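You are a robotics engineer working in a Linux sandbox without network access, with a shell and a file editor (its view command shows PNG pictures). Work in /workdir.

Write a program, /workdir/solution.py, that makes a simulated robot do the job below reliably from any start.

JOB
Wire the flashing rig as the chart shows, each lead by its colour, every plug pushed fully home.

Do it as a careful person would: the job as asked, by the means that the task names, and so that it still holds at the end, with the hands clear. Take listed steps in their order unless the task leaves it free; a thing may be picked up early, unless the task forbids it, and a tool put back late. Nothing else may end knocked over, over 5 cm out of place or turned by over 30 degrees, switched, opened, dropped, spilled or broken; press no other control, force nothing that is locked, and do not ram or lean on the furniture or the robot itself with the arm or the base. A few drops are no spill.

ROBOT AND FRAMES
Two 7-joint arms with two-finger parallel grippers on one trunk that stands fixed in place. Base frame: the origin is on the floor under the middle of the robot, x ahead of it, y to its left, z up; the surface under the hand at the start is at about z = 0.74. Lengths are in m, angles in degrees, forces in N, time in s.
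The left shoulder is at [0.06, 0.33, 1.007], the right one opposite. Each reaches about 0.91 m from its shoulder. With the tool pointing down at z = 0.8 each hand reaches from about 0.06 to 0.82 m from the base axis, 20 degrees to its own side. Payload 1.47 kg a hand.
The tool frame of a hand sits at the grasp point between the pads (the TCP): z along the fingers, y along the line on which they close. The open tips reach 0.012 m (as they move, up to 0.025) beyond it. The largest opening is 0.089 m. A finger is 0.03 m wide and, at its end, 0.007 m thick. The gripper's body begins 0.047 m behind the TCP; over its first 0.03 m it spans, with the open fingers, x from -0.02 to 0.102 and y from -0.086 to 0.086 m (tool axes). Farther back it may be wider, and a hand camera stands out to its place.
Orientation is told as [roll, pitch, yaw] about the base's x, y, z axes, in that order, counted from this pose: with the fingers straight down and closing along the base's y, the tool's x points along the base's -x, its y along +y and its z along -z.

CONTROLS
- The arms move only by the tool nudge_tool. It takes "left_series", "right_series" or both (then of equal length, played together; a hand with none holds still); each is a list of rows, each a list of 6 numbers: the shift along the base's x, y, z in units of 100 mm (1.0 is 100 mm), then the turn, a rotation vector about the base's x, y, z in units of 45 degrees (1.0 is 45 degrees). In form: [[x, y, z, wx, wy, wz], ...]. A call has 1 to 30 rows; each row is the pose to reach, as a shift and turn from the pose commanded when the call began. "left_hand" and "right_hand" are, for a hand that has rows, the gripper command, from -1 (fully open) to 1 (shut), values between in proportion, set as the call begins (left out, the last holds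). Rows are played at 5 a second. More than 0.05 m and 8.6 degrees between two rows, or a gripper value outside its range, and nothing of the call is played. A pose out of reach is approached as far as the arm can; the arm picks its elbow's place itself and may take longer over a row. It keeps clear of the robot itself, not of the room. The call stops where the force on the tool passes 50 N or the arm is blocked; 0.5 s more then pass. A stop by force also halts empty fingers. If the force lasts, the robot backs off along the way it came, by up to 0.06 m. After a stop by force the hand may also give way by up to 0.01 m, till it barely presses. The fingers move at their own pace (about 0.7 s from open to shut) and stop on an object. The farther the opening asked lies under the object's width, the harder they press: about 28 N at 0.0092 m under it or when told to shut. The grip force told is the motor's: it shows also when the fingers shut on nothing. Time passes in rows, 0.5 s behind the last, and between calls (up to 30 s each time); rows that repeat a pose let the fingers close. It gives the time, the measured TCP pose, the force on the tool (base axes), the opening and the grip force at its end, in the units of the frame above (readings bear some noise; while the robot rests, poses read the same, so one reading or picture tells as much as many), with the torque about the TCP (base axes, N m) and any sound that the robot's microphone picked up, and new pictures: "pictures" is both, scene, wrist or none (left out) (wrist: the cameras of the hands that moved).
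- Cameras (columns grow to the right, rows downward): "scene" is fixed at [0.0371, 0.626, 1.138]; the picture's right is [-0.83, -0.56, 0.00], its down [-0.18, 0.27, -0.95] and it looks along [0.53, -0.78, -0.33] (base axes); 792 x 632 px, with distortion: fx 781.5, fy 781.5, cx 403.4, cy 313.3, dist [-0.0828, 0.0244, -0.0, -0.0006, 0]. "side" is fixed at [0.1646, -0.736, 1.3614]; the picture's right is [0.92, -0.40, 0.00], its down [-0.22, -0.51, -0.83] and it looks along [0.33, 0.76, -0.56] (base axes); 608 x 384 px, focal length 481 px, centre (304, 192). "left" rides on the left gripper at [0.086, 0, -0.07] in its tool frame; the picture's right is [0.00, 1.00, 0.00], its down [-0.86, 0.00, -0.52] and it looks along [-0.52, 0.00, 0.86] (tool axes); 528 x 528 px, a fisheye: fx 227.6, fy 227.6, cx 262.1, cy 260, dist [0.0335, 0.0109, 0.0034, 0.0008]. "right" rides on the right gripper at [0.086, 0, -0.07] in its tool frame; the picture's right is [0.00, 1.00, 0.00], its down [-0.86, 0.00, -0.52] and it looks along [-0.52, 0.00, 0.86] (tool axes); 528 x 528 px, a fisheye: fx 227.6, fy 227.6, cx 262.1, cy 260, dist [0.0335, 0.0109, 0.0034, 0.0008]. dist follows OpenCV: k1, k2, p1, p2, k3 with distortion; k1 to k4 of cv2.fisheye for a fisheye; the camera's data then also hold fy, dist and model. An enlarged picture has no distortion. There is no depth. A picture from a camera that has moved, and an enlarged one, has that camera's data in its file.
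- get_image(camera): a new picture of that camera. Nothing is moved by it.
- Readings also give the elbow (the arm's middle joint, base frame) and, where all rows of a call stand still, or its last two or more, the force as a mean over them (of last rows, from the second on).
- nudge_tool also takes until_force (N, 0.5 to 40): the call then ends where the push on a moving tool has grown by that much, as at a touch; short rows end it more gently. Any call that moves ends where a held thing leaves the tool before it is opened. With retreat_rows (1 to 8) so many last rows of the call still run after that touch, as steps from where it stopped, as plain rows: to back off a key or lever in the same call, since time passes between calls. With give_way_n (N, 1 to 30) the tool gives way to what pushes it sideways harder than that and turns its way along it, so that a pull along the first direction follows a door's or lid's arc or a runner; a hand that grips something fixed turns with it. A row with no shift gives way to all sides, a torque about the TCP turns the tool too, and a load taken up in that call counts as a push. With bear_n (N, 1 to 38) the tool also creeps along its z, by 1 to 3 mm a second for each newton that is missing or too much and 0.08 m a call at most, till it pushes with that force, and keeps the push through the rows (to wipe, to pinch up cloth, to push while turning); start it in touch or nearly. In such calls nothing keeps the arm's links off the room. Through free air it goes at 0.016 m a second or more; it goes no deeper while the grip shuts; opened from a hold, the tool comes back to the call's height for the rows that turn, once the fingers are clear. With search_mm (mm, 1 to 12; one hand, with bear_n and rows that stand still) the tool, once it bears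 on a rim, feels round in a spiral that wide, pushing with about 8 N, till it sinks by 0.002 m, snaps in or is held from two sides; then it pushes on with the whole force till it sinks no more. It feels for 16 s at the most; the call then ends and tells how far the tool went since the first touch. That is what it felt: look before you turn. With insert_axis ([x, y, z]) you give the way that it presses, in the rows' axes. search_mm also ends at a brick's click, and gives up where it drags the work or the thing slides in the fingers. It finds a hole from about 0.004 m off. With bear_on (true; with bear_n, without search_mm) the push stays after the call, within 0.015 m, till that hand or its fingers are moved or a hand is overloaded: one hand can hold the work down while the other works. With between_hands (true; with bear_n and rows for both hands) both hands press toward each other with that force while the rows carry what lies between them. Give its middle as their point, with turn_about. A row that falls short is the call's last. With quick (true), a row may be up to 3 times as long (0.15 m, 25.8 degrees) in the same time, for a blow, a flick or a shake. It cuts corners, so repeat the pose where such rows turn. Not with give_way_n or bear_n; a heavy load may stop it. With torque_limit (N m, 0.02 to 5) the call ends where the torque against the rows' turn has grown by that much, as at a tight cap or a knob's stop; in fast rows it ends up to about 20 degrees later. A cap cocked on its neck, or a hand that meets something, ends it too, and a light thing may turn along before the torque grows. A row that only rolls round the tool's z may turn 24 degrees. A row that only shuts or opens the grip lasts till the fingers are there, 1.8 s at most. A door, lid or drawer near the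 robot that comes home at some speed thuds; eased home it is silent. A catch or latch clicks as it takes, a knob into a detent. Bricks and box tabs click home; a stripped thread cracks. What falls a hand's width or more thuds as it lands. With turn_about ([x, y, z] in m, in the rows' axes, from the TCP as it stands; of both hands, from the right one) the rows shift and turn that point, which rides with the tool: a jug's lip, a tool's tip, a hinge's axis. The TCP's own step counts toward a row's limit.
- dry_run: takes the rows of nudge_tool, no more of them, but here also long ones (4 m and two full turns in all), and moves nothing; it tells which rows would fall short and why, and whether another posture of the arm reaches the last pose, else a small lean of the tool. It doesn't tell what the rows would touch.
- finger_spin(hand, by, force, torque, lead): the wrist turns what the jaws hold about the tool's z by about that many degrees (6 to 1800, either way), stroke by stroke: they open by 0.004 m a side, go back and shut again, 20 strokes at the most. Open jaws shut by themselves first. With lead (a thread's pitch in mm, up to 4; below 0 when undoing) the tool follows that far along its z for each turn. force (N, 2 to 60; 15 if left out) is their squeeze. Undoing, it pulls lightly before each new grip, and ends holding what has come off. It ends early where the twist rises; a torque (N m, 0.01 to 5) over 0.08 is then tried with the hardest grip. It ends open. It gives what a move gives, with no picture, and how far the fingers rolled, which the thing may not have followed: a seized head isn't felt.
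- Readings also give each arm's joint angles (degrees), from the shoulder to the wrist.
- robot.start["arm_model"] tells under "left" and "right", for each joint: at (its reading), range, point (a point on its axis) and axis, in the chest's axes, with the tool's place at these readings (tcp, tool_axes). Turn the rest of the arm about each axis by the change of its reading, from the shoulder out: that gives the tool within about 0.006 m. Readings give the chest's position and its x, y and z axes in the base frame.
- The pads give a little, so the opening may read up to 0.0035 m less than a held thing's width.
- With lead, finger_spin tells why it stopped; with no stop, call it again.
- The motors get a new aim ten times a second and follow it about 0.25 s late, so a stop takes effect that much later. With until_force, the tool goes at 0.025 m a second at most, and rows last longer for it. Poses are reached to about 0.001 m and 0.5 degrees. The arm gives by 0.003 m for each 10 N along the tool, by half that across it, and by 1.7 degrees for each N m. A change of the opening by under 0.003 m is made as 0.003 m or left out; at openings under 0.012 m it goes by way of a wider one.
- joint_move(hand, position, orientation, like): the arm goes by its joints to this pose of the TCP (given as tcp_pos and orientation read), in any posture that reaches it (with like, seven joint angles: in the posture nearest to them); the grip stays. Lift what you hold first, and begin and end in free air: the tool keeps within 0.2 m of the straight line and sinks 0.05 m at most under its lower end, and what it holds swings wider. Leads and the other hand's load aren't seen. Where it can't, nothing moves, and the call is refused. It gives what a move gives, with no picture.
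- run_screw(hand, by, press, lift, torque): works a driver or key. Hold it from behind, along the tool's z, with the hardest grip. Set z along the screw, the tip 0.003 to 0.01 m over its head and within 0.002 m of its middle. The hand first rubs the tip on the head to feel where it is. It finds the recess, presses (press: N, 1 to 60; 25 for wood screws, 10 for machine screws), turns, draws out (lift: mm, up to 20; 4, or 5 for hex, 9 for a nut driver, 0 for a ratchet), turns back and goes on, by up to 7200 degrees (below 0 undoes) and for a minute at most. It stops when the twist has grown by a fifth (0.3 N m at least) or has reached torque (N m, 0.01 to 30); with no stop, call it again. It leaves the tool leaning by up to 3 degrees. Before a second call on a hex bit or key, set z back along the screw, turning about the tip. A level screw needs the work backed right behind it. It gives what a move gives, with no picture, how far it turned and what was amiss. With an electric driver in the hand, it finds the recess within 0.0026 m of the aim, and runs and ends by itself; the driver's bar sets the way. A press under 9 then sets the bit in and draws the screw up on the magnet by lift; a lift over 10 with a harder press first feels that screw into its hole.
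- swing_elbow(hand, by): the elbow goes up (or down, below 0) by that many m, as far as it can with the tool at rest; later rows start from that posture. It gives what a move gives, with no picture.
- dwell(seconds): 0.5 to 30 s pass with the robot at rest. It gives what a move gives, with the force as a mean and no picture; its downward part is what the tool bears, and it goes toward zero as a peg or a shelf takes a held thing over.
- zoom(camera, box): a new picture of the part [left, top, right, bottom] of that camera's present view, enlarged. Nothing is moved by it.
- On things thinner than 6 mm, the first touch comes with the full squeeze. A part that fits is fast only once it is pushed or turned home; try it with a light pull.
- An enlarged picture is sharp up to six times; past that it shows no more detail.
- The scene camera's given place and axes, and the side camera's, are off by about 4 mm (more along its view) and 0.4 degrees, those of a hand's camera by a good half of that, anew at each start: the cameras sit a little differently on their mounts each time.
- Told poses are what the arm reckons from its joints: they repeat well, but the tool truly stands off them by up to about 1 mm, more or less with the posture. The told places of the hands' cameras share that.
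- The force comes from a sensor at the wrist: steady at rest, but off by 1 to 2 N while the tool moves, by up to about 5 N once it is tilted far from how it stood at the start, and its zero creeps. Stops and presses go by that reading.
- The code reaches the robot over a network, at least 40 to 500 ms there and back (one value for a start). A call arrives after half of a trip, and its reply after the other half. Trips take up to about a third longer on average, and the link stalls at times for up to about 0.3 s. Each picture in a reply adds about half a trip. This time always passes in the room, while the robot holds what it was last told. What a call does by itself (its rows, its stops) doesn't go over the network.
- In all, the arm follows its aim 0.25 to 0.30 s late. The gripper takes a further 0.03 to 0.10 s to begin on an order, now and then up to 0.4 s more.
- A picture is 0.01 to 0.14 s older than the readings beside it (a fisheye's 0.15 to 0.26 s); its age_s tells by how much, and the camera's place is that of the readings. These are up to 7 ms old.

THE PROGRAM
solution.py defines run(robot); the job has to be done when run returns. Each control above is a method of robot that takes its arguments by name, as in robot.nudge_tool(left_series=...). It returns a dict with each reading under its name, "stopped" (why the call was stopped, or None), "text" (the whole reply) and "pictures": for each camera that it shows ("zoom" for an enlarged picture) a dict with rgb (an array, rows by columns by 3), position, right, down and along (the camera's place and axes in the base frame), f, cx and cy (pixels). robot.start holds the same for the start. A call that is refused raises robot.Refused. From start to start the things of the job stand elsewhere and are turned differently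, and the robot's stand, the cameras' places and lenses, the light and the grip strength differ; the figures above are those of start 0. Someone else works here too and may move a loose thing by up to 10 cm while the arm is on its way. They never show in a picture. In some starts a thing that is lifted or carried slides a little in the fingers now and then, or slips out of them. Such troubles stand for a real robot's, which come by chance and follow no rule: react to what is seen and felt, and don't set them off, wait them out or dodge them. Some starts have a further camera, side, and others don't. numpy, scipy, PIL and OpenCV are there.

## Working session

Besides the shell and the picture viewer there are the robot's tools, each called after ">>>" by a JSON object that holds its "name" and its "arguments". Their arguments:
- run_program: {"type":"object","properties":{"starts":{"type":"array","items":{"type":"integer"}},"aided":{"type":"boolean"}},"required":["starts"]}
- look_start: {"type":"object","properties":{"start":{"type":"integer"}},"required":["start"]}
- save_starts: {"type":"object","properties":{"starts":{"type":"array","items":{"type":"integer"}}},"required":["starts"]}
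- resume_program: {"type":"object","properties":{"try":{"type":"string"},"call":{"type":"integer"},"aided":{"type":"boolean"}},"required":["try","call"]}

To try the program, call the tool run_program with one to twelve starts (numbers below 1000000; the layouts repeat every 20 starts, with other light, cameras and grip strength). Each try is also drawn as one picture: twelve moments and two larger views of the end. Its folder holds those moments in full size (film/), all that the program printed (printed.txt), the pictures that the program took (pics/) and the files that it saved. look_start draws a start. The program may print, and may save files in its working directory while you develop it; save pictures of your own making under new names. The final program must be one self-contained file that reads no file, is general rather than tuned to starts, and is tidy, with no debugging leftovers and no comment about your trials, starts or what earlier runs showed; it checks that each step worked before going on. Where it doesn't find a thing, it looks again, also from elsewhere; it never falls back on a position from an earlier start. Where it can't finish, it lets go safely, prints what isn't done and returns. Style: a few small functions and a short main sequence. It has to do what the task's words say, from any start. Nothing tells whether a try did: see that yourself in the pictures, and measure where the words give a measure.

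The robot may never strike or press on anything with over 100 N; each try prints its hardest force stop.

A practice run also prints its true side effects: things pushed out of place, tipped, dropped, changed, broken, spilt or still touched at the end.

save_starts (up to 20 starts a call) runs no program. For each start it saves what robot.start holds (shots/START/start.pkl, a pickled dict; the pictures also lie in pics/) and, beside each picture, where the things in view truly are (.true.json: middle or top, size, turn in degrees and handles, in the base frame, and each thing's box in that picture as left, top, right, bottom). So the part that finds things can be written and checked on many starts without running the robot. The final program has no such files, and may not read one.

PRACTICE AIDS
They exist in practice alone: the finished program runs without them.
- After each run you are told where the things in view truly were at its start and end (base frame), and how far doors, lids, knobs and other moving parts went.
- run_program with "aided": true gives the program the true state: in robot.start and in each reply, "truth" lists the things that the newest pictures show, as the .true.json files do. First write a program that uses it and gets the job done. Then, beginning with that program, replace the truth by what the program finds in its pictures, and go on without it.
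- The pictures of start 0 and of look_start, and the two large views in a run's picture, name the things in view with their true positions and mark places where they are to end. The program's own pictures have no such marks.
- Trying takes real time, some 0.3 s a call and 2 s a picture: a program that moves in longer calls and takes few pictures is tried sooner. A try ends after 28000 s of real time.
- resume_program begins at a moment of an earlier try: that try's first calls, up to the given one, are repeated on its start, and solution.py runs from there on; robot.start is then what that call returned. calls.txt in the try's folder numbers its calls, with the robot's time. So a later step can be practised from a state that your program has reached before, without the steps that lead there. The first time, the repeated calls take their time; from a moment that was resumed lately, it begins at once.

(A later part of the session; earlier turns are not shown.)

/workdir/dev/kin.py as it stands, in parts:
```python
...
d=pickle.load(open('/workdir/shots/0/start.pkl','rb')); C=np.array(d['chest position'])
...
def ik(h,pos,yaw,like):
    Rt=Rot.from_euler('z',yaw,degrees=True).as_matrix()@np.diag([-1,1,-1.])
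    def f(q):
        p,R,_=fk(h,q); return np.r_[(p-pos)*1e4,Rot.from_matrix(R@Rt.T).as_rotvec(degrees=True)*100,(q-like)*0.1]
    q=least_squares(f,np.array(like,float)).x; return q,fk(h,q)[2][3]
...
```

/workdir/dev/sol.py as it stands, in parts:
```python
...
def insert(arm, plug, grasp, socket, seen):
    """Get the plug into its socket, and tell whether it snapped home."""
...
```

```bash
cd /workdir; cat dev/sol.py; cat dev/build.sh; cat dev/harness.py
```

```text
"""Wire the flashing rig as its chart shows. Lengths are in mm, angles in degrees, forces in N."""
from collections import namedtuple
from functools import lru_cache
from itertools import product

import cv2
import numpy as np
from PIL import Image, ImageDraw, ImageFont
from scipy.optimize import least_squares
from scipy.spatial.transform import Rotation

Plug = namedtuple("Plug", "name colour width height nose nose_size")
Socket = namedtuple("Socket", "name letters face ring hole")
Sighting = namedtuple("Sighting", "score point yaw")
Grasp = namedtuple("Grasp", "top tip rear reach")

CREAM, DARK, RED, GREY, BLACK = (140, 125, 103), (36, 32, 30), (135, 28, 18), (70, 66, 61), (22, 17, 12)
MAT, METAL, LIGHT_INK = (125, 102, 75), (165, 158, 150), (180, 165, 145)

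# The chart: each lead's plug, then its left and its right socket (a name ends in the socket's label).
CHART = (
    (Plug("red", (200, 35, 28), 12, 12, 14, (4, 4)),
     Socket("DC SUPPLY PLUS", (31.3, 8.7), CREAM, RED, None),
     Socket("BOARD JIG PLUS", (31.3, 8.7), DARK, RED, None)),
    (Plug("black", (42, 41, 42), 12, 12, 14, (4, 4)),
     Socket("DC SUPPLY MINUS", (33.7, 7.7), CREAM, BLACK, None),
     Socket("BOARD JIG MINUS", (33.7, 7.7), DARK, BLACK, None)),
    (Plug("yellow", (225, 180, 40), 15, 13, 13, (12, 8)),
     Socket("BOARD JIG DATA", (32.2, 8.8), DARK, None, (12.8, 8.8)),
     Socket("SERVICE BOX JIG", (18.9, 8.8), RED, None, (12.8, 8.8))),
    (Plug("white", (230, 222, 210), 16, 10, 9, (12, 4.5)),
     Socket("SERVICE BOX HOST", (33.1, 8.8), RED, None, (13, 5.4)),
     Socket("COMPUTER TOOL", (33.4, 8.8), GREY, None, (13, 5.4))),
)
SOCKETS = [socket for _, *ends in CHART for socket in ends]

UP = np.array([0.0, 0.0, 1.0])
BODY = 28             # length of a plug's body
SOCKET_RISE = 26      # height of the sockets over the mat
NOMINAL_MAT = 746     # first guess of the mat's height
FINGER_REACH = 25     # how far the nearly shut fingertips reach below the TCP
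FULL_OPENING = 88.9
FINGER_PLAY = 9       # how much wider than a plug the fingers open
GRIP_BACK = 18        # the TCP grips this far behind the front of a plug's body
STAND_OFF = 10        # gap between tip and socket while they are lined up
CARRY_RISE = 66       # height of the TCP over the mat while carrying
TRAVEL_HEIGHT = 865   # height of the TCP at which the fingers clear the boxes
PARKING = 450         # how far to its side an idle hand waits
RIM_FORCE, PUSH_FORCE = 12, 42
GIVE = 0.5            # mm that the arm gives for each N of push
PLUG_SCORE = 0.56
CALIBRATION_POSES = (((-40, 0, 100), 0, 0), ((-110, 0, 55), 0, 0), ((-50, 0, 70), 0, 12), ((-50, 0, 70), 0, -12),
                     ((-50, 0, 60), 25, 0), ((-50, 0, 60), -25, 0), ((-45, 0, 45), 0, 0))
SURVEY_SHIFTS = ((0, 0), (-70, 70), (50, -50))
PLUG_SEARCH = ((0, 0, 0), (0, 130, 0), (0, -130, 0), (-110, 0, 0), (-110, 130, 0), (-110, -130, 0))
ELBOW_OUT = [90, -45, -75, 135, -55, 68, -130]
ATTEMPTS = 6

# Parts of a socket's drawing: half width, reach below and reach above the hole's middle.
WITH_LABEL, HOLE_ONLY, BETWEEN_FINGERS = (19, 11, 25), (11, 11, 11), (8, 3, 10)


class Miss(Exception):
    """A step did not work."""


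def heading(yaw):
    """The level unit vectors ahead and to the left at this yaw."""
    cos, sin = np.cos(np.radians(yaw)), np.sin(np.radians(yaw))
    return np.array([cos, sin, 0.0]), np.array([-sin, cos, 0.0])


# ---------------------------------------------------------------- pictures

class View:
    """An enlarged picture whose camera pose is corrected by the hand's calibration."""

    def __init__(self, picture, mount):
        self.eye = 1000 * picture["position"] + camera_turn(picture).apply(mount[:3])
        self.turn = camera_turn(picture) * Rotation.from_rotvec(mount[3:], degrees=True)
        lens = np.array([[picture["f"], 0, picture["cx"]], [0, picture["f"], picture["cy"]], [0, 0, 1]])
        self.matrix = lens @ self.turn.inv().as_matrix()
        self.image = log_colour(picture["rgb"])

    def to_camera(self, point):
        return self.turn.inv().apply(point - self.eye)

    def from_camera(self, point):
        return self.eye + self.turn.apply(point)

    def patch(self, centre, across, down, size, res):
        """The flat patch round centre, drawn square-on at res mm a pixel."""
        cols, rows = round(size[0] / res), round(size[1] / res)
        across, down = across * res / 2, down * res / 2
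        corner = centre - across * (cols - 0.5) - down * (rows - 0.5)
        warp = self.matrix @ np.column_stack([across, down, corner - self.eye])
        fine = cv2.warpPerspective(self.image, warp, (2 * cols, 2 * rows), borderMode=cv2.BORDER_REPLICATE,
                                   flags=cv2.INTER_LINEAR | cv2.WARP_INVERSE_MAP)
        return cv2.resize(fine, (cols, rows), interpolation=cv2.INTER_AREA)

    def at_height(self, point, height):
        """Where the line of sight through point has this height."""
        return self.eye + (point - self.eye) * (height - self.eye[2]) / (point[2] - self.eye[2])


def camera_turn(picture):
    return Rotation.from_matrix(np.column_stack([picture["right"], picture["down"], picture["along"]]))


def log_colour(rgb):
    return np.log(np.float32(rgb) + 15)


def with_grain(image):
    """A little grain keeps blank areas from matching anything."""
    return image + 0.005 * np.random.default_rng(0).standard_normal(image.shape, np.float32)


def detail(image, res):
    """Band-pass a log-colour image, which removes exposure, colour cast and soft shadows."""
    return with_grain(cv2.GaussianBlur(image, (0, 0), 0.7) - cv2.GaussianBlur(image, (0, 0), 3 / res))


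def hues(image):
    """Play down brightness against hue in a log-colour image, which weakens hard shadows."""
    return with_grain(image - 0.85 * image.mean(2, keepdims=True))


def summit(values):
    """The index of the largest value, to a fraction."""
    k = int(np.argmax(values))
    if not 0 < k < len(values) - 1:
        return k
    before, top, after = values[k - 1:k + 2]
    return k + 0.5 * (before - after) / min(before - 2 * top + after, -1e-12)


def best_fit(scores, res):
    """The best score of a template match, and its offset (across, down) from the patch's centre."""
    row, col = np.unravel_index(np.argmax(scores), scores.shape)
    at = np.array([summit(scores[row]), summit(scores[:, col])])
    return scores[row, col], (at - (np.array(scores.shape[::-1]) - 1) / 2) * res


def correlate(image, template):
    return cv2.matchTemplate(image, template, cv2.TM_CCOEFF_NORMED)


def shrink(drawing, res):
    """A drawing made at 10 pixels a mm, in log colour at res mm a pixel."""
    return cv2.resize(log_colour(drawing), None, fx=0.1 / res, fy=0.1 / res, interpolation=cv2.INTER_AREA)


def middle(image, size, res):
    cols, rows = (round((have - want / res) / 2) for have, want in zip(image.shape[1::-1], size))
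    return image[rows:-rows, cols:-cols]


# ---------------------------------------------------------------- finding sockets

@lru_cache(None)
def socket_template(socket, res, part):
    """A drawing of the socket under its label."""
    half_width, below, above = part
    drawing = Image.new("RGB", (640, 800), socket.face)
    pen = ImageDraw.Draw(drawing)
    x, y = 320, 400 + 5 * (above - below)

    def frame(width, height):
        return [x - 5 * width, y - 5 * height, x + 5 * width - 1, y + 5 * height - 1]

    if socket.ring:
        for diameter, colour in ((18.2, METAL), (16.6, socket.ring), (6.0, METAL), (4.4, BLACK)):
            pen.ellipse(frame(diameter, diameter), colour)
    else:
        pen.rectangle(frame(socket.hole[0] + 1.6, socket.hole[1] + 1.6), METAL)
        pen.rectangle(frame(*socket.hole), BLACK)
    text = Image.new("L", (500, 150))
    ImageDraw.Draw(text).text((10, 10), socket.name.split()[-1], 255, ImageFont.load_default(100), stroke_width=3)
    text = text.crop(text.getbbox()).resize([round(10 * length) for length in socket.letters])
    drawing.paste(BLACK if socket.face == CREAM else LIGHT_INK, (x - text.width // 2, y - 178 - text.height // 2), text)
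    return middle(detail(shrink(drawing, res), res), (2 * half_width, below + above), res)


def match_socket(view, socket, guess, yaw, play, res, part):
    """Match the socket's drawing on the upright plane through guess, up to play (across, down) away."""
    half_width, below, above = part
    right = -heading(yaw)[1]
    size = (2 * (half_width + play[0]), below + above + 2 * play[1])
    image = detail(view.patch(guess + UP * (above - below) / 2, right, -UP, size, res), res)
    score, (across, down) = best_fit(correlate(image, socket_template(socket, res, part)), res)
    return Sighting(score, view.at_height(guess + right * across - UP * down, guess[2]), yaw)


def scan_for_socket(view, socket, centre, reach):
    """The best match of the socket within reach of centre."""
    planes = np.arange(-reach, reach + 1, 20)
    return max((match_socket(view, socket, centre + [x, 0, 0], 0, (reach, 20), 0.8, WITH_LABEL) for x in planes),
               key=lambda sighting: sighting.score)


def face_yaw(view, point):
    """The yaw of a box's face: the one at which its edges and letters come out level."""
    yaws = np.arange(-30, 31)
    faces = (view.patch(point - 3 * UP, -heading(yaw)[1], -UP, (44, 56), 0.3) for yaw in yaws)
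    return yaws[0] + summit([np.sum(np.diff(face, axis=0).mean(1) ** 2) for face in faces])


def measure_socket(view, socket, guess):
    """The socket's exact place in a close view, once its label tells it from the others."""
    rough = scan_for_socket(view, socket, guess, 20).point
    yaw = face_yaw(view, rough)
    fits = {other: match_socket(view, other, rough, yaw, (4, 4), 0.4, WITH_LABEL) for other in SOCKETS}
    if fits[socket].score < max(0.55, *(fit.score for fit in fits.values())):
        raise Miss("the socket is not where it was sighted")
    return match_socket(view, socket, fits[socket].point, yaw, (2, 2), 0.2, HOLE_ONLY)


# ---------------------------------------------------------------- finding plugs

def plug_template(plug, lean, res):
    """A drawing of the plug's outline on the mat, pointing right, for a line of sight with this lean."""
    drawing = np.full((480, 880, 3), MAT, np.uint8)
    end = BODY / 2
    for ends, (width, height), colour in (((0, end + plug.nose), plug.nose_size, METAL),
                                          ((0.8 - end, end - 0.8), (plug.width, plug.height), plug.colour),
                                          ((-end - 10, 0), (6.5, 3), plug.colour),
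                                          ((-end - 30, 0), (4, 3), plug.colour)):
        corners = [np.array([x, y * width]) + lean * z * height for x, y, z in product(ends, (-0.5, 0.5), (-0.5, 0.5))]
        cv2.fillConvexPoly(drawing, cv2.convexHull(np.int32(np.array(corners) * 10 + [440, 240])), colour)
    return middle(hues(shrink(drawing, res)), (60, plug.width + 14), res)


def plug_scores(view, plug, centre, yaw, play, res):
    """How well the plug fits, at this yaw, at each place up to play away from centre."""
    ahead, left = heading(yaw)
    sight = centre - view.eye
    template = plug_template(plug, np.array([sight @ ahead, sight @ left]) / -sight[2], res)
    size = (60 + 2 * play, plug.width + 14 + 2 * play)
    return correlate(hues(view.patch(centre, ahead, left, size, res)), template)


def match_plug(view, plug, guess, yaw, play, res):
    score, offset = best_fit(plug_scores(view, plug, guess, yaw, play, res), res)
    return Sighting(score, guess + offset @ heading(yaw), yaw)


def measure_plug(view, plug, guess, yaw, res):
    """The middle of the plug's body and its yaw, near a guess of both."""
    for step, play in ((5, 10), (1.5, 4)):
        fits = [match_plug(view, plug, guess, yaw + step * k, play, res) for k in range(-3, 4)]
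        best = summit([fit.score for fit in fits])
        score, guess, _ = fits[round(best)]
        yaw += step * (best - 3)
    return Sighting(score, guess, yaw)


def scan_for_plugs(view, plug, centre, reach):
    """All plugs of this kind that lie within about reach of centre."""
    rough = []
    for yaw in range(-180, 180, 15):
        scores = plug_scores(view, plug, centre, yaw, reach, 1.0)
        peaks = (scores > 0.4) & (scores == cv2.dilate(scores, np.ones((15, 15))))
        rough += [Sighting(scores[row, col], centre + np.array([col - reach, row - reach]) @ heading(yaw), yaw)
                  for row, col in np.argwhere(peaks)]
    distinct = []
    for fit in sorted(rough, key=lambda fit: -fit.score):
        if all(np.linalg.norm(fit.point - other.point) > 15 for other in distinct):
            distinct.append(fit)
    fits = [measure_plug(view, plug, fit.point, fit.yaw, 0.5) for fit in distinct[:8]]
    return sorted((fit for fit in fits if fit.score > PLUG_SCORE), key=lambda fit: -fit.score)


def mirror_line(view, plug, top, yaw):
    """The point beside top that lies on the held plug's line of symmetry."""
    ahead, left = heading(yaw)
    for margin in (4, 2):
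        image = view.patch(top - 8 * ahead, left, ahead, (plug.width + margin, 52), 0.1)
        slopes = np.tanh(np.diff(cv2.GaussianBlur(image, (0, 0), 2), axis=1) / 0.15)
        symmetry = -sum(np.convolve(row, row) for row in np.vstack(cv2.split(slopes)))
        top = top + left * 0.05 * (summit(symmetry) - (len(symmetry) - 1) / 2)
    return top


def plug_rear(view, plug, top, yaw, play):
    """The rear end of the held plug as it shows between the fingers."""
    ahead, left = heading(yaw)
    image = view.patch(top - 19 * ahead, ahead, left, (44, 30), 0.2)
    return middle(detail(image, 0.4), (22 + 2 * play, plug.width - 1), 0.2)


# ---------------------------------------------------------------- the arms

class Arm:
    """One arm with its gripper and its camera."""

    def __init__(self, robot, side):
        self.robot, self.side, self.reply = robot, side, robot.start
        self.outward = 1 if side == "left" else -1
        self.lens = robot.start["pictures"][side]
        self.lens_turn = self.turn.inv() * camera_turn(self.lens)
        self.lens_place = self.turn.inv().apply(1000 * self.lens["position"] - self.place)
        self.mount = np.zeros(6)
        self.socket_height = None
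        self.snapped = False

    def read(self, name):
        return np.array(self.reply[f"{self.side}_{name}"])

    @property
    def place(self):
        return 1000 * self.read("tcp_pos")

    @property
    def turn(self):
        return Rotation.from_euler("xyz", self.read("orientation"), degrees=True)

    @property
    def yaw(self):
        return self.read("orientation")[2]

    @property
    def mat(self):
        return self.socket_height - SOCKET_RISE

    def shift(self, step, twist=(0, 0, 0), pace=30, **options):
        """Move by step and twist at pace mm a row; tell whether nothing stopped the hand."""
        count = int(np.clip(np.ceil(max(np.linalg.norm(step) / pace, np.linalg.norm(twist) / 6)), 1, 28))
< truncated lines 330-365 >
... position=(place / 1000).tolist(), orientation=[0, 0, 0],
                                           like=ELBOW_OUT)

    def park(self):
        if self.outward * self.place[1] < PARKING - 10 or self.place[2] < 990:
            self.stand_by(self.outward * PARKING)

    def grip(self, opening):
        self.shift((0, 0, 0), **{f"{self.side}_hand": 1 - 2 * opening / FULL_OPENING})

    def holds(self, plug):
        return self.read("gripper_force") > 5 and -1.6 < 1000 * self.read("grip_width") - plug.width < 1.5

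    def look(self, point, radius):
        """An enlarged view of what lies within radius of point."""
        x, y, z = sight = self.lens_turn.inv().apply(self.turn.inv().apply(point - self.place) - self.lens_place)
        off_axis = np.hypot(x, y) + 1e-9
        centre = [self.lens["cx"], self.lens["cy"]] + sight[:2] / off_axis * self.lens["f"] * np.arctan2(off_axis, z)
        half = self.lens["f"] * np.arctan2(radius, np.linalg.norm(sight))
        box = np.clip(np.r_[centre - half, centre + half], 0, len(self.lens["rgb"]))
        reply = self.robot.zoom(camera=self.side, box=[round(edge) for edge in box])
        return View(reply["pictures"]["zoom"], self.mount)


def at_level(point, height):
    return np.array([point[0], point[1], height], float)


def calibrate(arm, socket, guess):
    """Find how the camera sits on the hand, and the sockets' height, from several views of one socket."""
    views, rays = [], []
    for offset, yaw, pitch in CALIBRATION_POSES:
        (arm.move if views else arm.travel)(guess + offset, yaw, pitch)
        views.append(arm.look(guess, 35))
        guess = measure_socket(views[-1], socket, guess).point
        rays.append(views[-1].to_camera(guess) / np.linalg.norm(guess - views[-1].eye))

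    def misfits(unknown):
        shift, twist, point = np.split(unknown, 3)
        turn = Rotation.from_rotvec(twist, degrees=True)
        gaps = [np.cross(turn.apply(ray), view.to_camera(point) - shift) for view, ray in zip(views, rays)]
        return np.r_[np.ravel(gaps) / 0.2, shift / 2.5, twist / 0.25]

    fit = least_squares(misfits, np.r_[np.zeros(6), guess])
    if np.abs(fit.fun).max() > 5:
        raise Miss("the views of the socket disagree")
    arm.mount, arm.socket_height = fit.x[:6], fit.x[8]
    return fit.x[6:]


# ---------------------------------------------------------------- looking round

def survey(arms, attempt):
    """Sight the sockets roughly from above; each attempt looks from other places."""
    found = {}
    ahead, aside = SURVEY_SHIFTS[attempt % len(SURVEY_SHIFTS)]
    for arm in arms:
        arm.park()
    for arm in arms:
        for y in (255, 85):
            centre = np.array([520 + ahead, arm.outward * (y + aside), NOMINAL_MAT + SOCKET_RISE], float)
            arm.travel(centre + [-100, 0, 185], pitch=-20)
            view = arm.look(centre, 145)
            for socket in SOCKETS:
                fit = scan_for_socket(view, socket, centre, 160)
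                if fit.score > (found[socket].score if socket in found else 0.5):
                    found[socket] = fit
        arm.park()
    return found


def inspect_socket(arm, socket, guess):
    """Measure the socket from close by."""
    if arm.socket_height is None:
        guess = calibrate(arm, socket, guess)
    guess = at_level(guess, arm.socket_height)
    (arm.move if np.linalg.norm(guess - arm.place) < 100 else arm.travel)(guess + [-45, 0, 45])
    return measure_socket(arm.look(guess, 35), socket, guess)


def loose_plugs(arm, plug, seen, side, taken):
    """Yield the plugs of this lead that lie near the socket, the one on the socket's side of the lead first."""
    for offset in PLUG_SEARCH:
        centre = at_level(seen.point + [-75, 0, 0] + offset, arm.mat + plug.height / 2)
        try:
            arm.travel(centre + [20, 0, 150])
        except Miss:
            continue
        fits = scan_for_plugs(arm.look(centre, 140), plug, centre, 125)
        free = [fit for fit in fits if all(np.linalg.norm((fit.point - other)[:2]) > 25 for other in taken)]
        yield from sorted(free[:2 - len(taken)], key=lambda fit: -side * fit.point[1])


def find_plug(arm, plug, seen, side, taken):
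    """Measure a loose plug of this lead from close by."""
    for rough in loose_plugs(arm, plug, seen, side, taken):
        arm.travel(at_level(rough.point, arm.mat + 90), rough.yaw)
        lying = measure_plug(arm.look(rough.point, 45), plug, rough.point, rough.yaw, 0.25)
        if lying.score > PLUG_SCORE:
            return lying
    raise Miss("no loose plug is in sight")


# ---------------------------------------------------------------- handling a plug

def pick_up(arm, plug, lying):
    """Take the plug by its sides with the fingertips just over the mat, and note how it sits in the hand."""
    spot = lying.point - (GRIP_BACK - BODY / 2) * heading(lying.yaw)[0]
    arm.grip(plug.width + FINGER_PLAY)
    arm.move(at_level(spot, arm.place[2]), lying.yaw, within=1)
    arm.move(at_level(spot, arm.mat + FINGER_REACH + 5), lying.yaw, within=1)
    if arm.shift(-11 * UP, pace=1, until_force=3):
        raise Miss("the fingers did not feel the mat")
    arm.shift(2 * UP)
    arm.move(at_level(spot, arm.place[2] + 0.5), lying.yaw, within=1)
    arm.grip(0)
    if not arm.holds(plug):
        raise Miss("the fingers missed the plug")
    view = arm.look(lying.point, 36)
    top = mirror_line(view, plug, lying.point + UP * plug.height / 2, arm.yaw)
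    tip = top + (BODY / 2 + plug.nose) * heading(arm.yaw)[0] - UP * plug.height / 2
    return Grasp(view.to_camera(top), view.to_camera(tip), plug_rear(view, plug, top, arm.yaw, 0),
                 arm.turn.inv().apply(tip - arm.place))


def hand_place(grasp, seen, gap):
    """Where the TCP stands when the plug's tip is gap before the socket."""
    return seen.point - gap * heading(seen.yaw)[0] - Rotation.from_euler("z", seen.yaw, degrees=True).apply(grasp.reach)


def carry(arm, grasp, seen):
    """Lift the plug over the other leads and bring it before the socket."""
    ahead = heading(seen.yaw)[0]
    goal = hand_place(grasp, seen, STAND_OFF)
    back = max(0, (arm.place - goal) @ ahead)
    arm.move(at_level(arm.place - back * ahead, arm.mat + CARRY_RISE), arm.yaw)
    arm.move(at_level(goal, arm.mat + CARRY_RISE), seen.yaw)


def line_up(arm, plug, grasp, socket, seen):
    """See the held plug and its socket in one picture; give both anew."""
    arm.move(hand_place(grasp, seen, STAND_OFF), seen.yaw, within=1)
    if not arm.holds(plug):
        raise Miss("the plug slipped out")
    view = arm.look(seen.point - 28 * heading(seen.yaw)[0], 38)
    likeness, slide = best_fit(correlate(plug_rear(view, plug, view.from_camera(grasp.top), arm.yaw, 8), grasp.rear), 0.2)
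    if likeness < 0.3 or abs(slide[0]) > 0.9:
        raise Miss("the plug slid in the fingers")
    seen = match_socket(view, socket, seen.point, seen.yaw, (3, 4), 0.2, BETWEEN_FINGERS)
    if seen.score < 0.45:
        raise Miss("the socket is not before the plug")
    return grasp._replace(reach=arm.turn.inv().apply(view.from_camera(grasp.tip) - arm.place)), seen


def push(arm, plug, grasp, seen):
    """Push straight in till the plug snaps home or goes no further, ease off, and give the depth reached."""
    ahead = heading(seen.yaw)[0]
    rest, depth, step = arm.read("force"), 0, 6 * ahead
    for _ in range(25):
        was_home = arm.snapped
        moving = arm.shift(step, pace=2)
        depth = (arm.place - hand_place(grasp, seen, 0)) @ ahead
        force = arm.read("force") - rest
        thrust = -force @ ahead
        limit = np.interp(depth, (1, 3), (RIM_FORCE, PUSH_FORCE))
        if was_home or not moving or thrust > limit or depth > plug.nose + 3:
            break
        step = ahead * np.clip((limit - thrust) * GIVE, 1, 3) + np.clip(0.2 * (force + thrust * ahead), -0.7, 0.7)
    for _ in range(4):
        force = arm.read("force") - rest
        if -force @ ahead < 3:
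            break
        arm.shift(0.8 * GIVE * (force @ ahead) * ahead, pace=4)
    return depth


def insert(arm, plug, grasp, socket, seen):
    """Get the plug into its socket, and tell whether it snapped home."""
    arm.snapped = False
    for lift in (0, 1, -1):
        grasp, seen = line_up(arm, plug, grasp, socket, seen)
        arm.move(hand_place(grasp, seen, 2.5) + lift * UP, seen.yaw, within=0.35)
        if push(arm, plug, grasp, seen) > 3 or arm.snapped:
            break
    else:
        raise Miss("the plug did not enter")
    if not arm.snapped:
        arm.grip(plug.width + FINGER_PLAY)
        arm.shift(-4 * heading(seen.yaw)[0])
        arm.grip(0)
        push(arm, plug, grasp._replace(reach=grasp.reach + [3, 0, 0]), seen)
    arm.grip(plug.width + FINGER_PLAY)
    arm.rise()
    return arm.snapped


def let_go(arm, plug):
    """Lay down whatever the hand holds, and lift the open hand clear."""
    if arm.read("gripper_force") > 5:
        if arm.read("grip_width") > 0.005:
            arm.shift(-15 * heading(arm.yaw)[0], until_force=15)
            arm.shift(UP * (arm.mat + FINGER_REACH - 5 - arm.place[2]), pace=2, until_force=4)
        arm.grip(plug.width + FINGER_PLAY)
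    arm.rise()
    arm.grip(FULL_OPENING)


def stays_in(arm, plug, seen):
    """Whether the plug is seen standing in the socket."""
    body = at_level(seen.point - BODY / 2 * heading(seen.yaw)[0], arm.socket_height)
    arm.travel(at_level(body + [25, 0, 0], TRAVEL_HEIGHT + 10))
    fit = measure_plug(arm.look(body, 45), plug, body, seen.yaw, 0.25)
    return fit.score > 0.4 and np.linalg.norm(fit.point - body) < 8


# ---------------------------------------------------------------- the job

def connect(arms, sighted, plug, socket, side, taken):
    """Put one end of a lead into its socket; tell whether it is home."""
    arm = arms[0]
    for attempt in range(ATTEMPTS):
        try:
            if socket not in sighted:
                sighted.update(survey(arms, attempt))
            if socket not in sighted:
                raise Miss("the socket is not in sight")
            guess = sighted.pop(socket).point
            arm, idle = arms if guess[1] > 0 else arms[::-1]
            idle.park()
            arm.stand_by(guess[1])
            arm.grip(FULL_OPENING)
            seen = sighted[socket] = inspect_socket(arm, socket, guess)
            grasp = pick_up(arm, plug, find_plug(arm, plug, seen, side, taken))
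            carry(arm, grasp, seen)
            snapped = insert(arm, plug, grasp, socket, seen)
            taken.append(seen.point - BODY / 2 * heading(seen.yaw)[0])
            return stays_in(arm, plug, seen) and snapped
        except (Miss, arm.robot.Refused) as trouble:
            print(f"{plug.name} lead to {socket.name}: {trouble}")
            let_go(arm, plug)
    return False


def run(robot):
    arms = [Arm(robot, "left"), Arm(robot, "right")]
    sighted, undone = {}, []
    for plug, *ends in CHART:
        taken = []
        for socket, side in zip(ends, (1, -1)):
            if not connect(arms, sighted, plug, socket, side, taken):
                undone.append(f"{plug.name} lead to {socket.name}")
    for arm in arms:
        arm.park()
    print("Not done: " + ", ".join(undone) if undone else "All eight plugs are home.")
#!/bin/sh
cd /workdir; cat dev/sol.py dev/harness.py > solution.py; python3 -c "import solution"


# ======== development harness (not part of the final program) ========
import time as _time, traceback as _tb, builtins as _b
_log = None
def _say(*a):
    _log.write(' '.join(str(x) for x in a) + '\n'); _log.flush()
def _fmt(x):
    if isinstance(x, Sighting): return f"S({x.score:.2f},{np.round(x.point,1)},{x.yaw:.1f})"
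    if isinstance(x, Grasp): return f"G(reach={np.round(x.reach,2)},top={np.round(x.top,2)})"
    if isinstance(x, (Socket, Plug)): return x.name
    if isinstance(x, dict): return '{' + ', '.join(f'{_fmt(k)}:{_fmt(v)}' for k, v in x.items()) + '}'
    if isinstance(x, (list, tuple)): return '[' + ', '.join(_fmt(v) for v in x) + ']'
    if isinstance(x, (np.ndarray, float, np.floating)): return str(np.round(np.float64(x), 2))
    return str(x)
def _wrap(name):
    f = globals()[name]
    def g(*a, **k):
        tag = ' '.join(x.name for x in a if isinstance(x, (Socket, Plug)))
        if name in ('connect', 'push', 'let_go'): _say('>>', name, tag)
        try: r = f(*a, **k)
        except Exception as e:
            _say('!!', name, tag, repr(e)); raise
        _say('==', name, tag, _fmt(r))
        if name == 'calibrate': _say('== mount', a[0].side, _fmt(a[0].mount))
        return r
    globals()[name] = g
for _n in ('survey', 'calibrate', 'measure_socket', 'scan_for_plugs', 'find_plug', 'pick_up', 'line_up', 'push', 'insert', 'stays_in', 'connect', 'let_go'):
    if _n in globals(): _wrap(_n)
_bf = best_fit
def best_fit(scores, res):
    r = _bf(scores, res)
    if scores.shape[0] == 1: _say('== slide', round(float(r[0]), 2), round(float(r[1][0]), 2))
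    return r
_mp = measure_plug
def measure_plug(view, plug, guess, yaw, res):
    r = _mp(view, plug, guess, yaw, res)
    if res < 0.4: _say('== close', plug.name, _fmt(r), 'off', _fmt(r.point - guess))
    return r
class _Spy:
    def __init__(s, robot): s._r = robot; s.start = robot.start; s.Refused = robot.Refused; s.n = 0
    def __getattr__(s, name):
        f = getattr(s._r, name)
        def g(**k):
            s.n += 1
            try: r = f(**k)
            except Exception as e:
                _say('   REFUSED', s.n, name, repr(e)[:300]); raise
            h = k.get('hand') or k.get('camera') or ('left' if 'left_series' in k else 'right')
            if name == 'zoom':
                p = r['pictures']['zoom']; T = Rotation.from_euler('xyz', s.last[h + '_orientation'], degrees=True)
                _say(f'   {s.n} zoom', k['box'], 'cam in hand', np.round(T.inv().apply(1000 * (p['position'] - s.last[h + '_tcp_pos'])), 2), np.round((T.inv() * camera_turn(p)).as_euler('xyz', degrees=True), 2), list(r) if s.n < 8 else ''); return r
            s.last = r
            rows = k.get(h + '_series'); extra = {a: (round(b, 2) if isinstance(b, float) else b) for a, b in k.items() if a not in ('hand', 'camera', 'like', 'orientation', h + '_series')}
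            odd = [l[:150] for l in r['text'].split('\n') if 'reach' in l or 'heard' in l]
            _say(f"   {s.n} {name[:5]} {h[0]} t={r['time_s']}", np.round(np.array(rows[-1]) * [100, 100, 100, 45, 45, 45], 1).tolist() if rows else '', extra or '',
                 'p', np.round(np.array(r[h + '_tcp_pos']) * 1000, 1).tolist(), 'o', r[h + '_orientation'], 'F', r[h + '_force'], 'w', r[h + '_grip_width'], 'q7', r[h + '_joint angles'][6], (r['stopped'] or '')[:110], odd or '')
            return r
        return g
_run = run
def run(robot):
    global _log
    _log = open('log.txt', 'w')
    try: _run(_Spy(robot))
    except Exception:
        _say(_tb.format_exc()); raise
```

```bash
cd /workdir; sed -n 325,372p dev/sol.py; ls runs | tail -20; cat dev/kin.py; cat dev/pick.py; cat dev/geo.py | head -40
```

```text
    def shift(self, step, twist=(0, 0, 0), pace=30, **options):
        """Move by step and twist at pace mm a row; tell whether nothing stopped the hand."""
        count = int(np.clip(np.ceil(max(np.linalg.norm(step) / pace, np.linalg.norm(twist) / 6)), 1, 28))
        last = np.r_[np.divide(step, 100), np.divide(twist, 45)]
        rows = [(last * min(1, k / count)).tolist() for k in range(1, count + 3)]
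        self.reply = self.robot.nudge_tool(**{f"{self.side}_series": rows}, **options)
        self.snapped |= "snap" in (self.reply.get("heard") or "")
        return not self.reply["stopped"]

    def move(self, target, yaw=0, pitch=0, within=2.0):
        """Bring the TCP to target; down among the things, stop at any touch."""
        turn = Rotation.from_euler("xyz", [0, pitch, yaw], degrees=True)
        guard = {"until_force": 8} if target[2] < TRAVEL_HEIGHT else {}
        for _ in range(4):
            if not self.shift(target - self.place, (turn * self.turn.inv()).as_rotvec(degrees=True), **guard):
                raise Miss("the hand was stopped on its way")
            off, tilt = np.abs(target - self.place).max(), np.degrees((turn * self.turn.inv()).magnitude())
            if off < within and tilt < 1:
                return
        if off > max(within, 3) or tilt > 3:
            raise Miss("the hand can't reach its place")

    def rise(self):
        if self.place[2] < TRAVEL_HEIGHT - 5:
            self.shift(UP * (TRAVEL_HEIGHT - self.place[2]), pace=15)

    def travel(self, target, yaw=0, pitch=0):
        """Go to target by a way over the tops of the boxes."""
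        self.rise()
        self.move(at_level(target, max(target[2], TRAVEL_HEIGHT)), yaw, pitch, within=5)
        if target[2] < TRAVEL_HEIGHT:
            self.move(target, yaw, pitch)

    def stand_by(self, y):
        """Wait high over the near edge of the mat, in a posture that leaves the wrist free to turn."""
        place = np.array([370, y, 1000.0])
        self.rise()
        self.shift(place - self.place, self.turn.inv().as_rotvec(degrees=True))
        self.reply = self.robot.joint_move(hand=self.side, position=(place / 1000).tolist(), orientation=[0, 0, 0],
                                           like=ELBOW_OUT)

    def park(self):
        if self.outward * self.place[1] < PARKING - 10 or self.place[2] < 990:
            self.stand_by(self.outward * PARKING)

    def grip(self, opening):
        self.shift((0, 0, 0), **{f"{self.side}_hand": 1 - 2 * opening / FULL_OPENING})
005_start0
006_start0
007_start0
008_start1
008_start13
008_start18
008_start3
008_start4
008_start9
009_start13
010_start4
011_start0
012_start0
013_start10
013_start13
013_start2
013_start4
013_start8
014_start0
015_start0
import pickle,numpy as np
from scipy.spatial.transform import Rotation as Rot
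from scipy.optimize import least_squares
d=pickle.load(open('/workdir/shots/0/start.pkl','rb')); C=np.array(d['chest position'])
def fk(h,q):
    m=d['arm_model'][h]; R=np.eye(3); t=np.zeros(3); pts=[]
    for a,p,x,qq in zip(m['at'],m['point'],m['axis'],q):
        p=np.array(p); pts.append(R@p+t+C); r=Rot.from_rotvec(np.array(x)/np.linalg.norm(x)*np.radians(qq-a)).as_matrix()
        t=t+R@(p-r@p); R=R@r
    return R@np.array(m['tcp'])+t+C, R@np.array(m['tool_axes']).T, pts
def ik(h,pos,yaw,like):
    Rt=Rot.from_euler('z',yaw,degrees=True).as_matrix()@np.diag([-1,1,-1.])
    def f(q):
        p,R,_=fk(h,q); return np.r_[(p-pos)*1e4,Rot.from_matrix(R@Rt.T).as_rotvec(degrees=True)*100,(q-like)*0.1]
    q=least_squares(f,np.array(like,float)).x; return q,fk(h,q)[2][3]
if __name__=='__main__':
  for like in ([85,-45,-65,130,-45,75,-135],[90,-60,-75,130,-60,80,-125]):
    print(like)
    for x in (0.36,0.53):
        for y in (-0.06,0.15,0.33,0.39):
            q,e=ik('left',np.array([x,y,0.79]),0,np.array(like)); print(x,y,q.round(),e.round(2))
import re,sys,glob
def shots(run,key):
    """(picture path, log line) for the picture taken just before each log line that starts with key"""
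    out=[]; n=-1; files=sorted(glob.glob(run+'/pics/*_zoom.png'),key=lambda f:int(f.split('/')[-1].split('_')[0]))
    for l in open(run+'/log.txt'):
        if re.match(r'   (\d+) zoom',l): n+=1
        if re.match(key,l): out.append((files[n][:-4],l.strip()))
    return out
import numpy as np, cv2, json
def load(path):
    p=json.load(open(path+'.json')); p={k:(np.array(v) if isinstance(v,list) else v) for k,v in p.items()}
    p['rgb']=cv2.imread(path+'.png')[:,:,::-1].copy(); return p
def project(p,X):
    X=np.asarray(X,float)-p['position']
    x,y,z=X@p['right'],X@p['down'],X@p['along']
    m=p.get('model')
    if m=='fisheye':
        r=np.hypot(x,y)+1e-12; t=np.arctan2(r,z); k=p['dist']
        s=t*(1+k[0]*t**2+k[1]*t**4+k[2]*t**6+k[3]*t**8)/r
        return np.stack([p['f']*x*s+p['cx'],p['fy']*y*s+p['cy']],-1)
    x,y=x/z,y/z
    if m=='radial':
        k=p['dist']; r2=x*x+y*y; s=1+k[0]*r2+k[1]*r2**2+k[4]*r2**3
        x,y=x*s+2*k[2]*x*y+k[3]*(r2+2*x*x),y*s+k[2]*(r2+2*y*y)+2*k[3]*x*y
    return np.stack([p['f']*x+p['cx'],p.get('fy',p['f'])*y+p['cy']],-1)
def rect(p,o,u,v,nu,nv,res):
    a,b=np.meshgrid(np.arange(nu)*res,np.arange(nv)*res)
    X=np.array(o)+a[...,None]*np.array(u)+b[...,None]*np.array(v)
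    q=project(p,X).astype(np.float32)
    return cv2.remap(p['rgb'],q[...,0],q[...,1],cv2.INTER_CUBIC)
def grid(im,res,step=0.01,lab0=(0,0),sg=(1,1)):
    im=im[:,:,::-1].copy(); n=step/res
    for i in range(int(im.shape[1]/n)+1):
        x=int(round(i*n)); im[:8,x:x+1]=(0,255,255); im[::4,x:x+1]=(0,160,160)
        cv2.putText(im,str(int(round(lab0[0]+sg[0]*i*step*1000))),(x+2,20),0,.35,(0,255,255),1)
    for i in range(int(im.shape[0]/n)+1):
        y=int(round(i*n)); im[y:y+1,::4]=(0,160,160)
        cv2.putText(im,str(int(round(lab0[1]+sg[1]*i*step*1000))),(2,y+12),0,.35,(0,255,255),1)
    return im
```

View /workdir/start0/pics/000_scene.png

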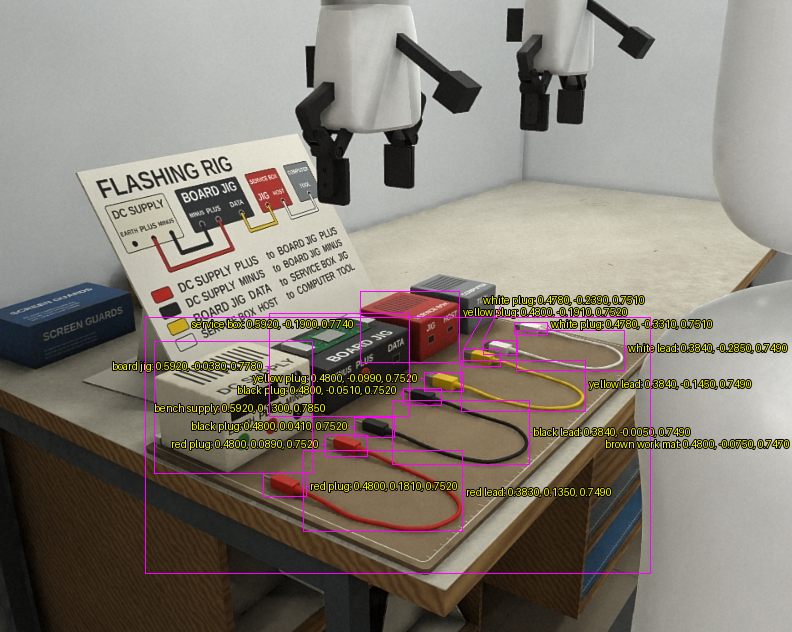

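```bash
cd /workdir; cat > tmp/k1.py <<'E'
import sys; sys.path.insert(0,'dev')
from kin import *
print(d['arm_model']['left']['range']); print(d['arm_model']['right']['range'])
for like in ([90,-45,-75,135,-55,68,-130],[75,-35,-55,125,-35,75,-135],[60,-25,-40,120,-25,75,-140]):
    print(like)
    for x,y,z in ((.37,.45,1.0),(.37,.4,1.0),(.40,.38,1.0),(.42,.38,.98),(.37,.2,1.0),(.37,.0,1.0),(.36,.38,.78),(.52,.38,.78),(.36,.2,.78),(.52,.2,.78),(.36,-.1,.78),(.52,-.1,.78)):
        q,e=ik('left',np.array([x,y,z]),0,np.array(like)); print('  ',x,y,z,q.round(),e.round(2))
E
python3 tmp/k1.py; grep -n "joint" runs/015_start0/log.txt | cut -c1-220 | head -30
```

```text
[[-175.0, 175.0], [-116.0, 118.0], [-175.0, 175.0], [-3.0, 181.0], [-175.0, 175.0], [-95.0, 178.0], [-175.0, 175.0]]
[[-175.0, 175.0], [-116.0, 118.0], [-175.0, 175.0], [-3.0, 181.0], [-175.0, 175.0], [-95.0, 178.0], [-175.0, 175.0]]
[90, -45, -75, 135, -55, 68, -130]
   0.37 0.45 1.0 [  61.  -66.  -53.  133.  -48.   97. -155.] [-0.02  0.57  1.15]
   0.37 0.4 1.0 [  66.  -65.  -51.  136.  -45.   96. -147.] [-0.01  0.58  1.16]
   0.4 0.38 1.0 [  72.  -60.  -55.  132.  -45.   92. -146.] [0.03 0.57 1.18]
   0.42 0.38 0.98 [  74.  -58.  -60.  132.  -47.   88. -146.] [0.04 0.57 1.19]
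   0.37 0.2 1.0 [  92.  -51.  -51.  135.  -37.   84. -122.] [0.11 0.53 1.22]
   0.37 0.0 1.0 [ 134.  -27.  -75.  115.  -27.   74. -112.] [0.18 0.38 1.28]
   0.36 0.38 0.78 [  67.  -53.  -86.  156.  -70.   58. -141.] [0.02 0.56 1.19]
   0.52 0.38 0.78 [ 102.  -58. -102.  124.  -68.   64. -142.] [0.16 0.57 1.15]
   0.36 0.2 0.78 [ 105.  -45.  -89.  153.  -65.   51. -111.] [0.17 0.52 1.21]
   0.52 0.2 0.78 [ 127.  -59. -103.  121.  -68.   65. -121.] [0.26 0.51 1.15]
   0.36 -0.1 0.78 [ 174.  -63. -105.  110.  -68.   68.  -84.] [0.33 0.31 1.13]
   0.52 -0.1 0.78 [ 179.  -73. -107.   81.  -70.   77. -105.] [0.34 0.28 1.08]
[75, -35, -55, 125, -35, 75, -135]
   0.37 0.45 1.0 [  54.  -58.  -52.  134.  -42.   90. -160.] [-0.04  0.54  1.19]
   0.37 0.4 1.0 [  58.  -57.  -49.  137.  -40.   89. -153.] [-0.03  0.54  1.19]
   0.4 0.38 1.0 [  64.  -51.  -53.  133.  -39.   85. -152.] [0.   0.54 1.21]
   0.42 0.38 0.98 [  66.  -48.  -58.  133.  -40.   81. -153.] [0.02 0.53 1.22]
   0.37 0.2 1.0 [  79.  -41.  -44.  136.  -28.   78. -131.] [0.07 0.5  1.25]
   0.37 0.0 1.0 [  92.   -6.  -44.  116.   -5.   68. -130.] [0.1  0.32 1.3 ]
   0.36 0.38 0.78 [  66.  -42.  -85.  157.  -63.   48. -145.] [0.03 0.53 1.23]
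   0.52 0.38 0.78 [ 103.  -57. -103.  125.  -67.   62. -142.] [0.16 0.56 1.16]
   0.36 0.2 0.78 [ 103.  -25.  -87.  155.  -46.   36. -123.] [0.14 0.44 1.27]
   0.52 0.2 0.78 [ 127.  -58. -104.  121.  -67.   63. -121.] [0.25 0.5  1.15]
   0.36 -0.1 0.78 [  72.   27.  -18.  116.   13.   39. -134.] [0.13 0.17 1.25]
   0.52 -0.1 0.78 [  54.   44.  -14.   86.   12.   51. -144.] [0.21 0.14 1.18]
[60, -25, -40, 120, -25, 75, -140]
   0.37 0.45 1.0 [  45.  -49.  -49.  135.  -35.   83. -167.] [-0.05  0.5   1.22]
   0.37 0.4 1.0 [  48.  -49.  -45.  138.  -32.   82. -161.] [-0.04  0.5   1.23]
   0.4 0.38 1.0 [  53.  -42.  -48.  134.  -30.   79. -160.] [-0.01  0.49  1.25]
   0.42 0.38 0.98 [  55.  -38.  -52.  134.  -30.   74. -161.] [0.01 0.48 1.26]
   0.37 0.2 1.0 [  65.  -34.  -34.  137.  -19.   73. -139.] [0.03 0.46 1.27]
   0.37 0.0 1.0 [  75.   -5.  -27.  116.   -2.   68. -131.] [0.09 0.32 1.3 ]
   0.36 0.38 0.78 [  58.  -21.  -75.  160.  -41.   32. -160.] [0.05 0.44 1.28]
   0.52 0.38 0.78 [ 103.  -55. -104.  125.  -65.   61. -143.] [0.17 0.56 1.17]
   0.36 0.2 0.78 [  66.   -5.  -44.  158.   -8.   26. -151.] [0.1  0.33 1.3 ]
   0.52 0.2 0.78 [  37.   20.  -21.  126.   13.   35. -173.] [0.19 0.26 1.26]
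   0.36 -0.1 0.78 [  66.   26.  -12.  116.    8.   39. -131.] [0.14 0.17 1.25]
   0.52 -0.1 0.78 [  51.   44.  -10.   86.    9.   51. -142.] [0.22 0.15 1.18]
3:   2 joint l t=4.8  {'position': [0.37, 0.45, 1.0]} p [370.2, 450.2, 1000.0] o [0.0, -0.1, 0.0] F [-0.1, 0.2, 0.3] w 0.0889 q7 -161.2  
5:   4 joint r t=8.5  {'position': [0.37, -0.45, 1.0]} p [369.8, -449.7, 1000.1] o [0.2, 0.0, 0.0] F [0.2, 0.0, 0.2] w 0.0889 q7 -159.7  
11:   10 joint l t=20.0  {'position': [0.37, 0.45, 1.0]} p [369.6, 449.9, 999.9] o [0.2, 0.1, -0.1] F [0.2, 0.2, 0.2] w 0.0889 q7 -160.7  
17:   16 joint r t=31.6  {'position': [0.37, -0.45, 1.0]} p [369.9, -450.2, 1000.3] o [0.0, -0.1, -0.2] F [0.2, 0.0, 0.3] w 0.0889 q7 -159.4  
20:   18 joint l t=36.0  {'position': [0.37, 0.12843022642880522, 1.0]} p [369.7, 128.4, 999.9] o [0.0, -0.2, 0.0] F [0.0, 0.0, 0.2] w 0.0889 q7 -121.2  
98:   73 joint l t=118.4  {'position': [0.37, 0.45, 1.0]} p [369.8, 449.8, 1000.0] o [0.1, 0.0, 0.1] F [0.2, 0.0, 0.4] w 0.0209 q7 -161.4  
100:   75 joint r t=123.8  {'position': [0.37, -0.026502640457621268, 1.0]} p [370.3, -26.4, 999.7] o [0.0, 0.0, -0.1] F [0.2, 0.2, 0.2] w 0.0889 q7 -117.7  
179:   131 joint r t=208.6  {'position': [0.37, -0.45, 1.0]} p [369.9, -449.3, 1000.5] o [-0.3, -0.1, 0.1] F [0.0, 0.5, 0.1] w 0.0209 q7 -150.5  
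181:   133 joint l t=213.4  {'position': [0.37, 0.08891803326543418, 1.0]} p [370.1, 88.7, 1000.2] o [0.0, -0.1, 0.1] F [0.2, -0.3, 0.5] w 0.0209 q7 -118.7  
235:   173 joint l t=274.9  {'position': [0.37, 0.01598013782160467, 1.0]} p [370.1, 16.1, 1000.0] o [0.1, -0.1, 0.2] F [0.1, 0.1, 0.4] w 0.0209 q7 -118.2  
291:   215 joint l t=342.0  {'position': [0.37, 0.45, 1.0]} p [370.3, 450.3, 999.8] o [0.0, -0.1, 0.1] F [-0.4, -0.1, 0.3] w 0.0209 q7 -158.0  
293:   217 joint r t=346.5  {'position': [0.37, -0.0881327655650785, 1.0]} p [370.2, -88.1, 1000.3] o [0.1, -0.1, 0.0] F [-0.5, 0.1, -0.3] w 0.0209 q7 -117.9  
347:   257 joint r t=406.5  {'position': [0.37, -0.16555724156967988, 1.0]} p [370.0, -165.0, 1000.2] o [0.1, -0.2, 0.1] F [-0.1, 0.1, 0.0] w 0.0239 q7 -124.7  
403:   299 joint r t=470.1  {'position': [0.37, -0.21397601575419656, 1.0]} p [370.4, -213.5, 999.6] o [0.1, 0.0, -0.3] F [0.2, 0.5, 0.2] w 0.0239 q7 -129.1  
454:   336 joint r t=527.8  {'position': [0.37, -0.30258976634092266, 1.0]} p [370.6, -302.8, 999.9] o [0.0, -0.1, -0.1] F [-0.2, 0.3, -0.1] w 0.0247 q7 -140.8  
504:   373 joint r t=585.8  {'position': [0.37, -0.45, 1.0]} p [370.3, -450.4, 999.7] o [0.4, 0.0, 0.1] F [-0.2, 0.1, 0.1] w 0.0247 q7 -161.6  
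```

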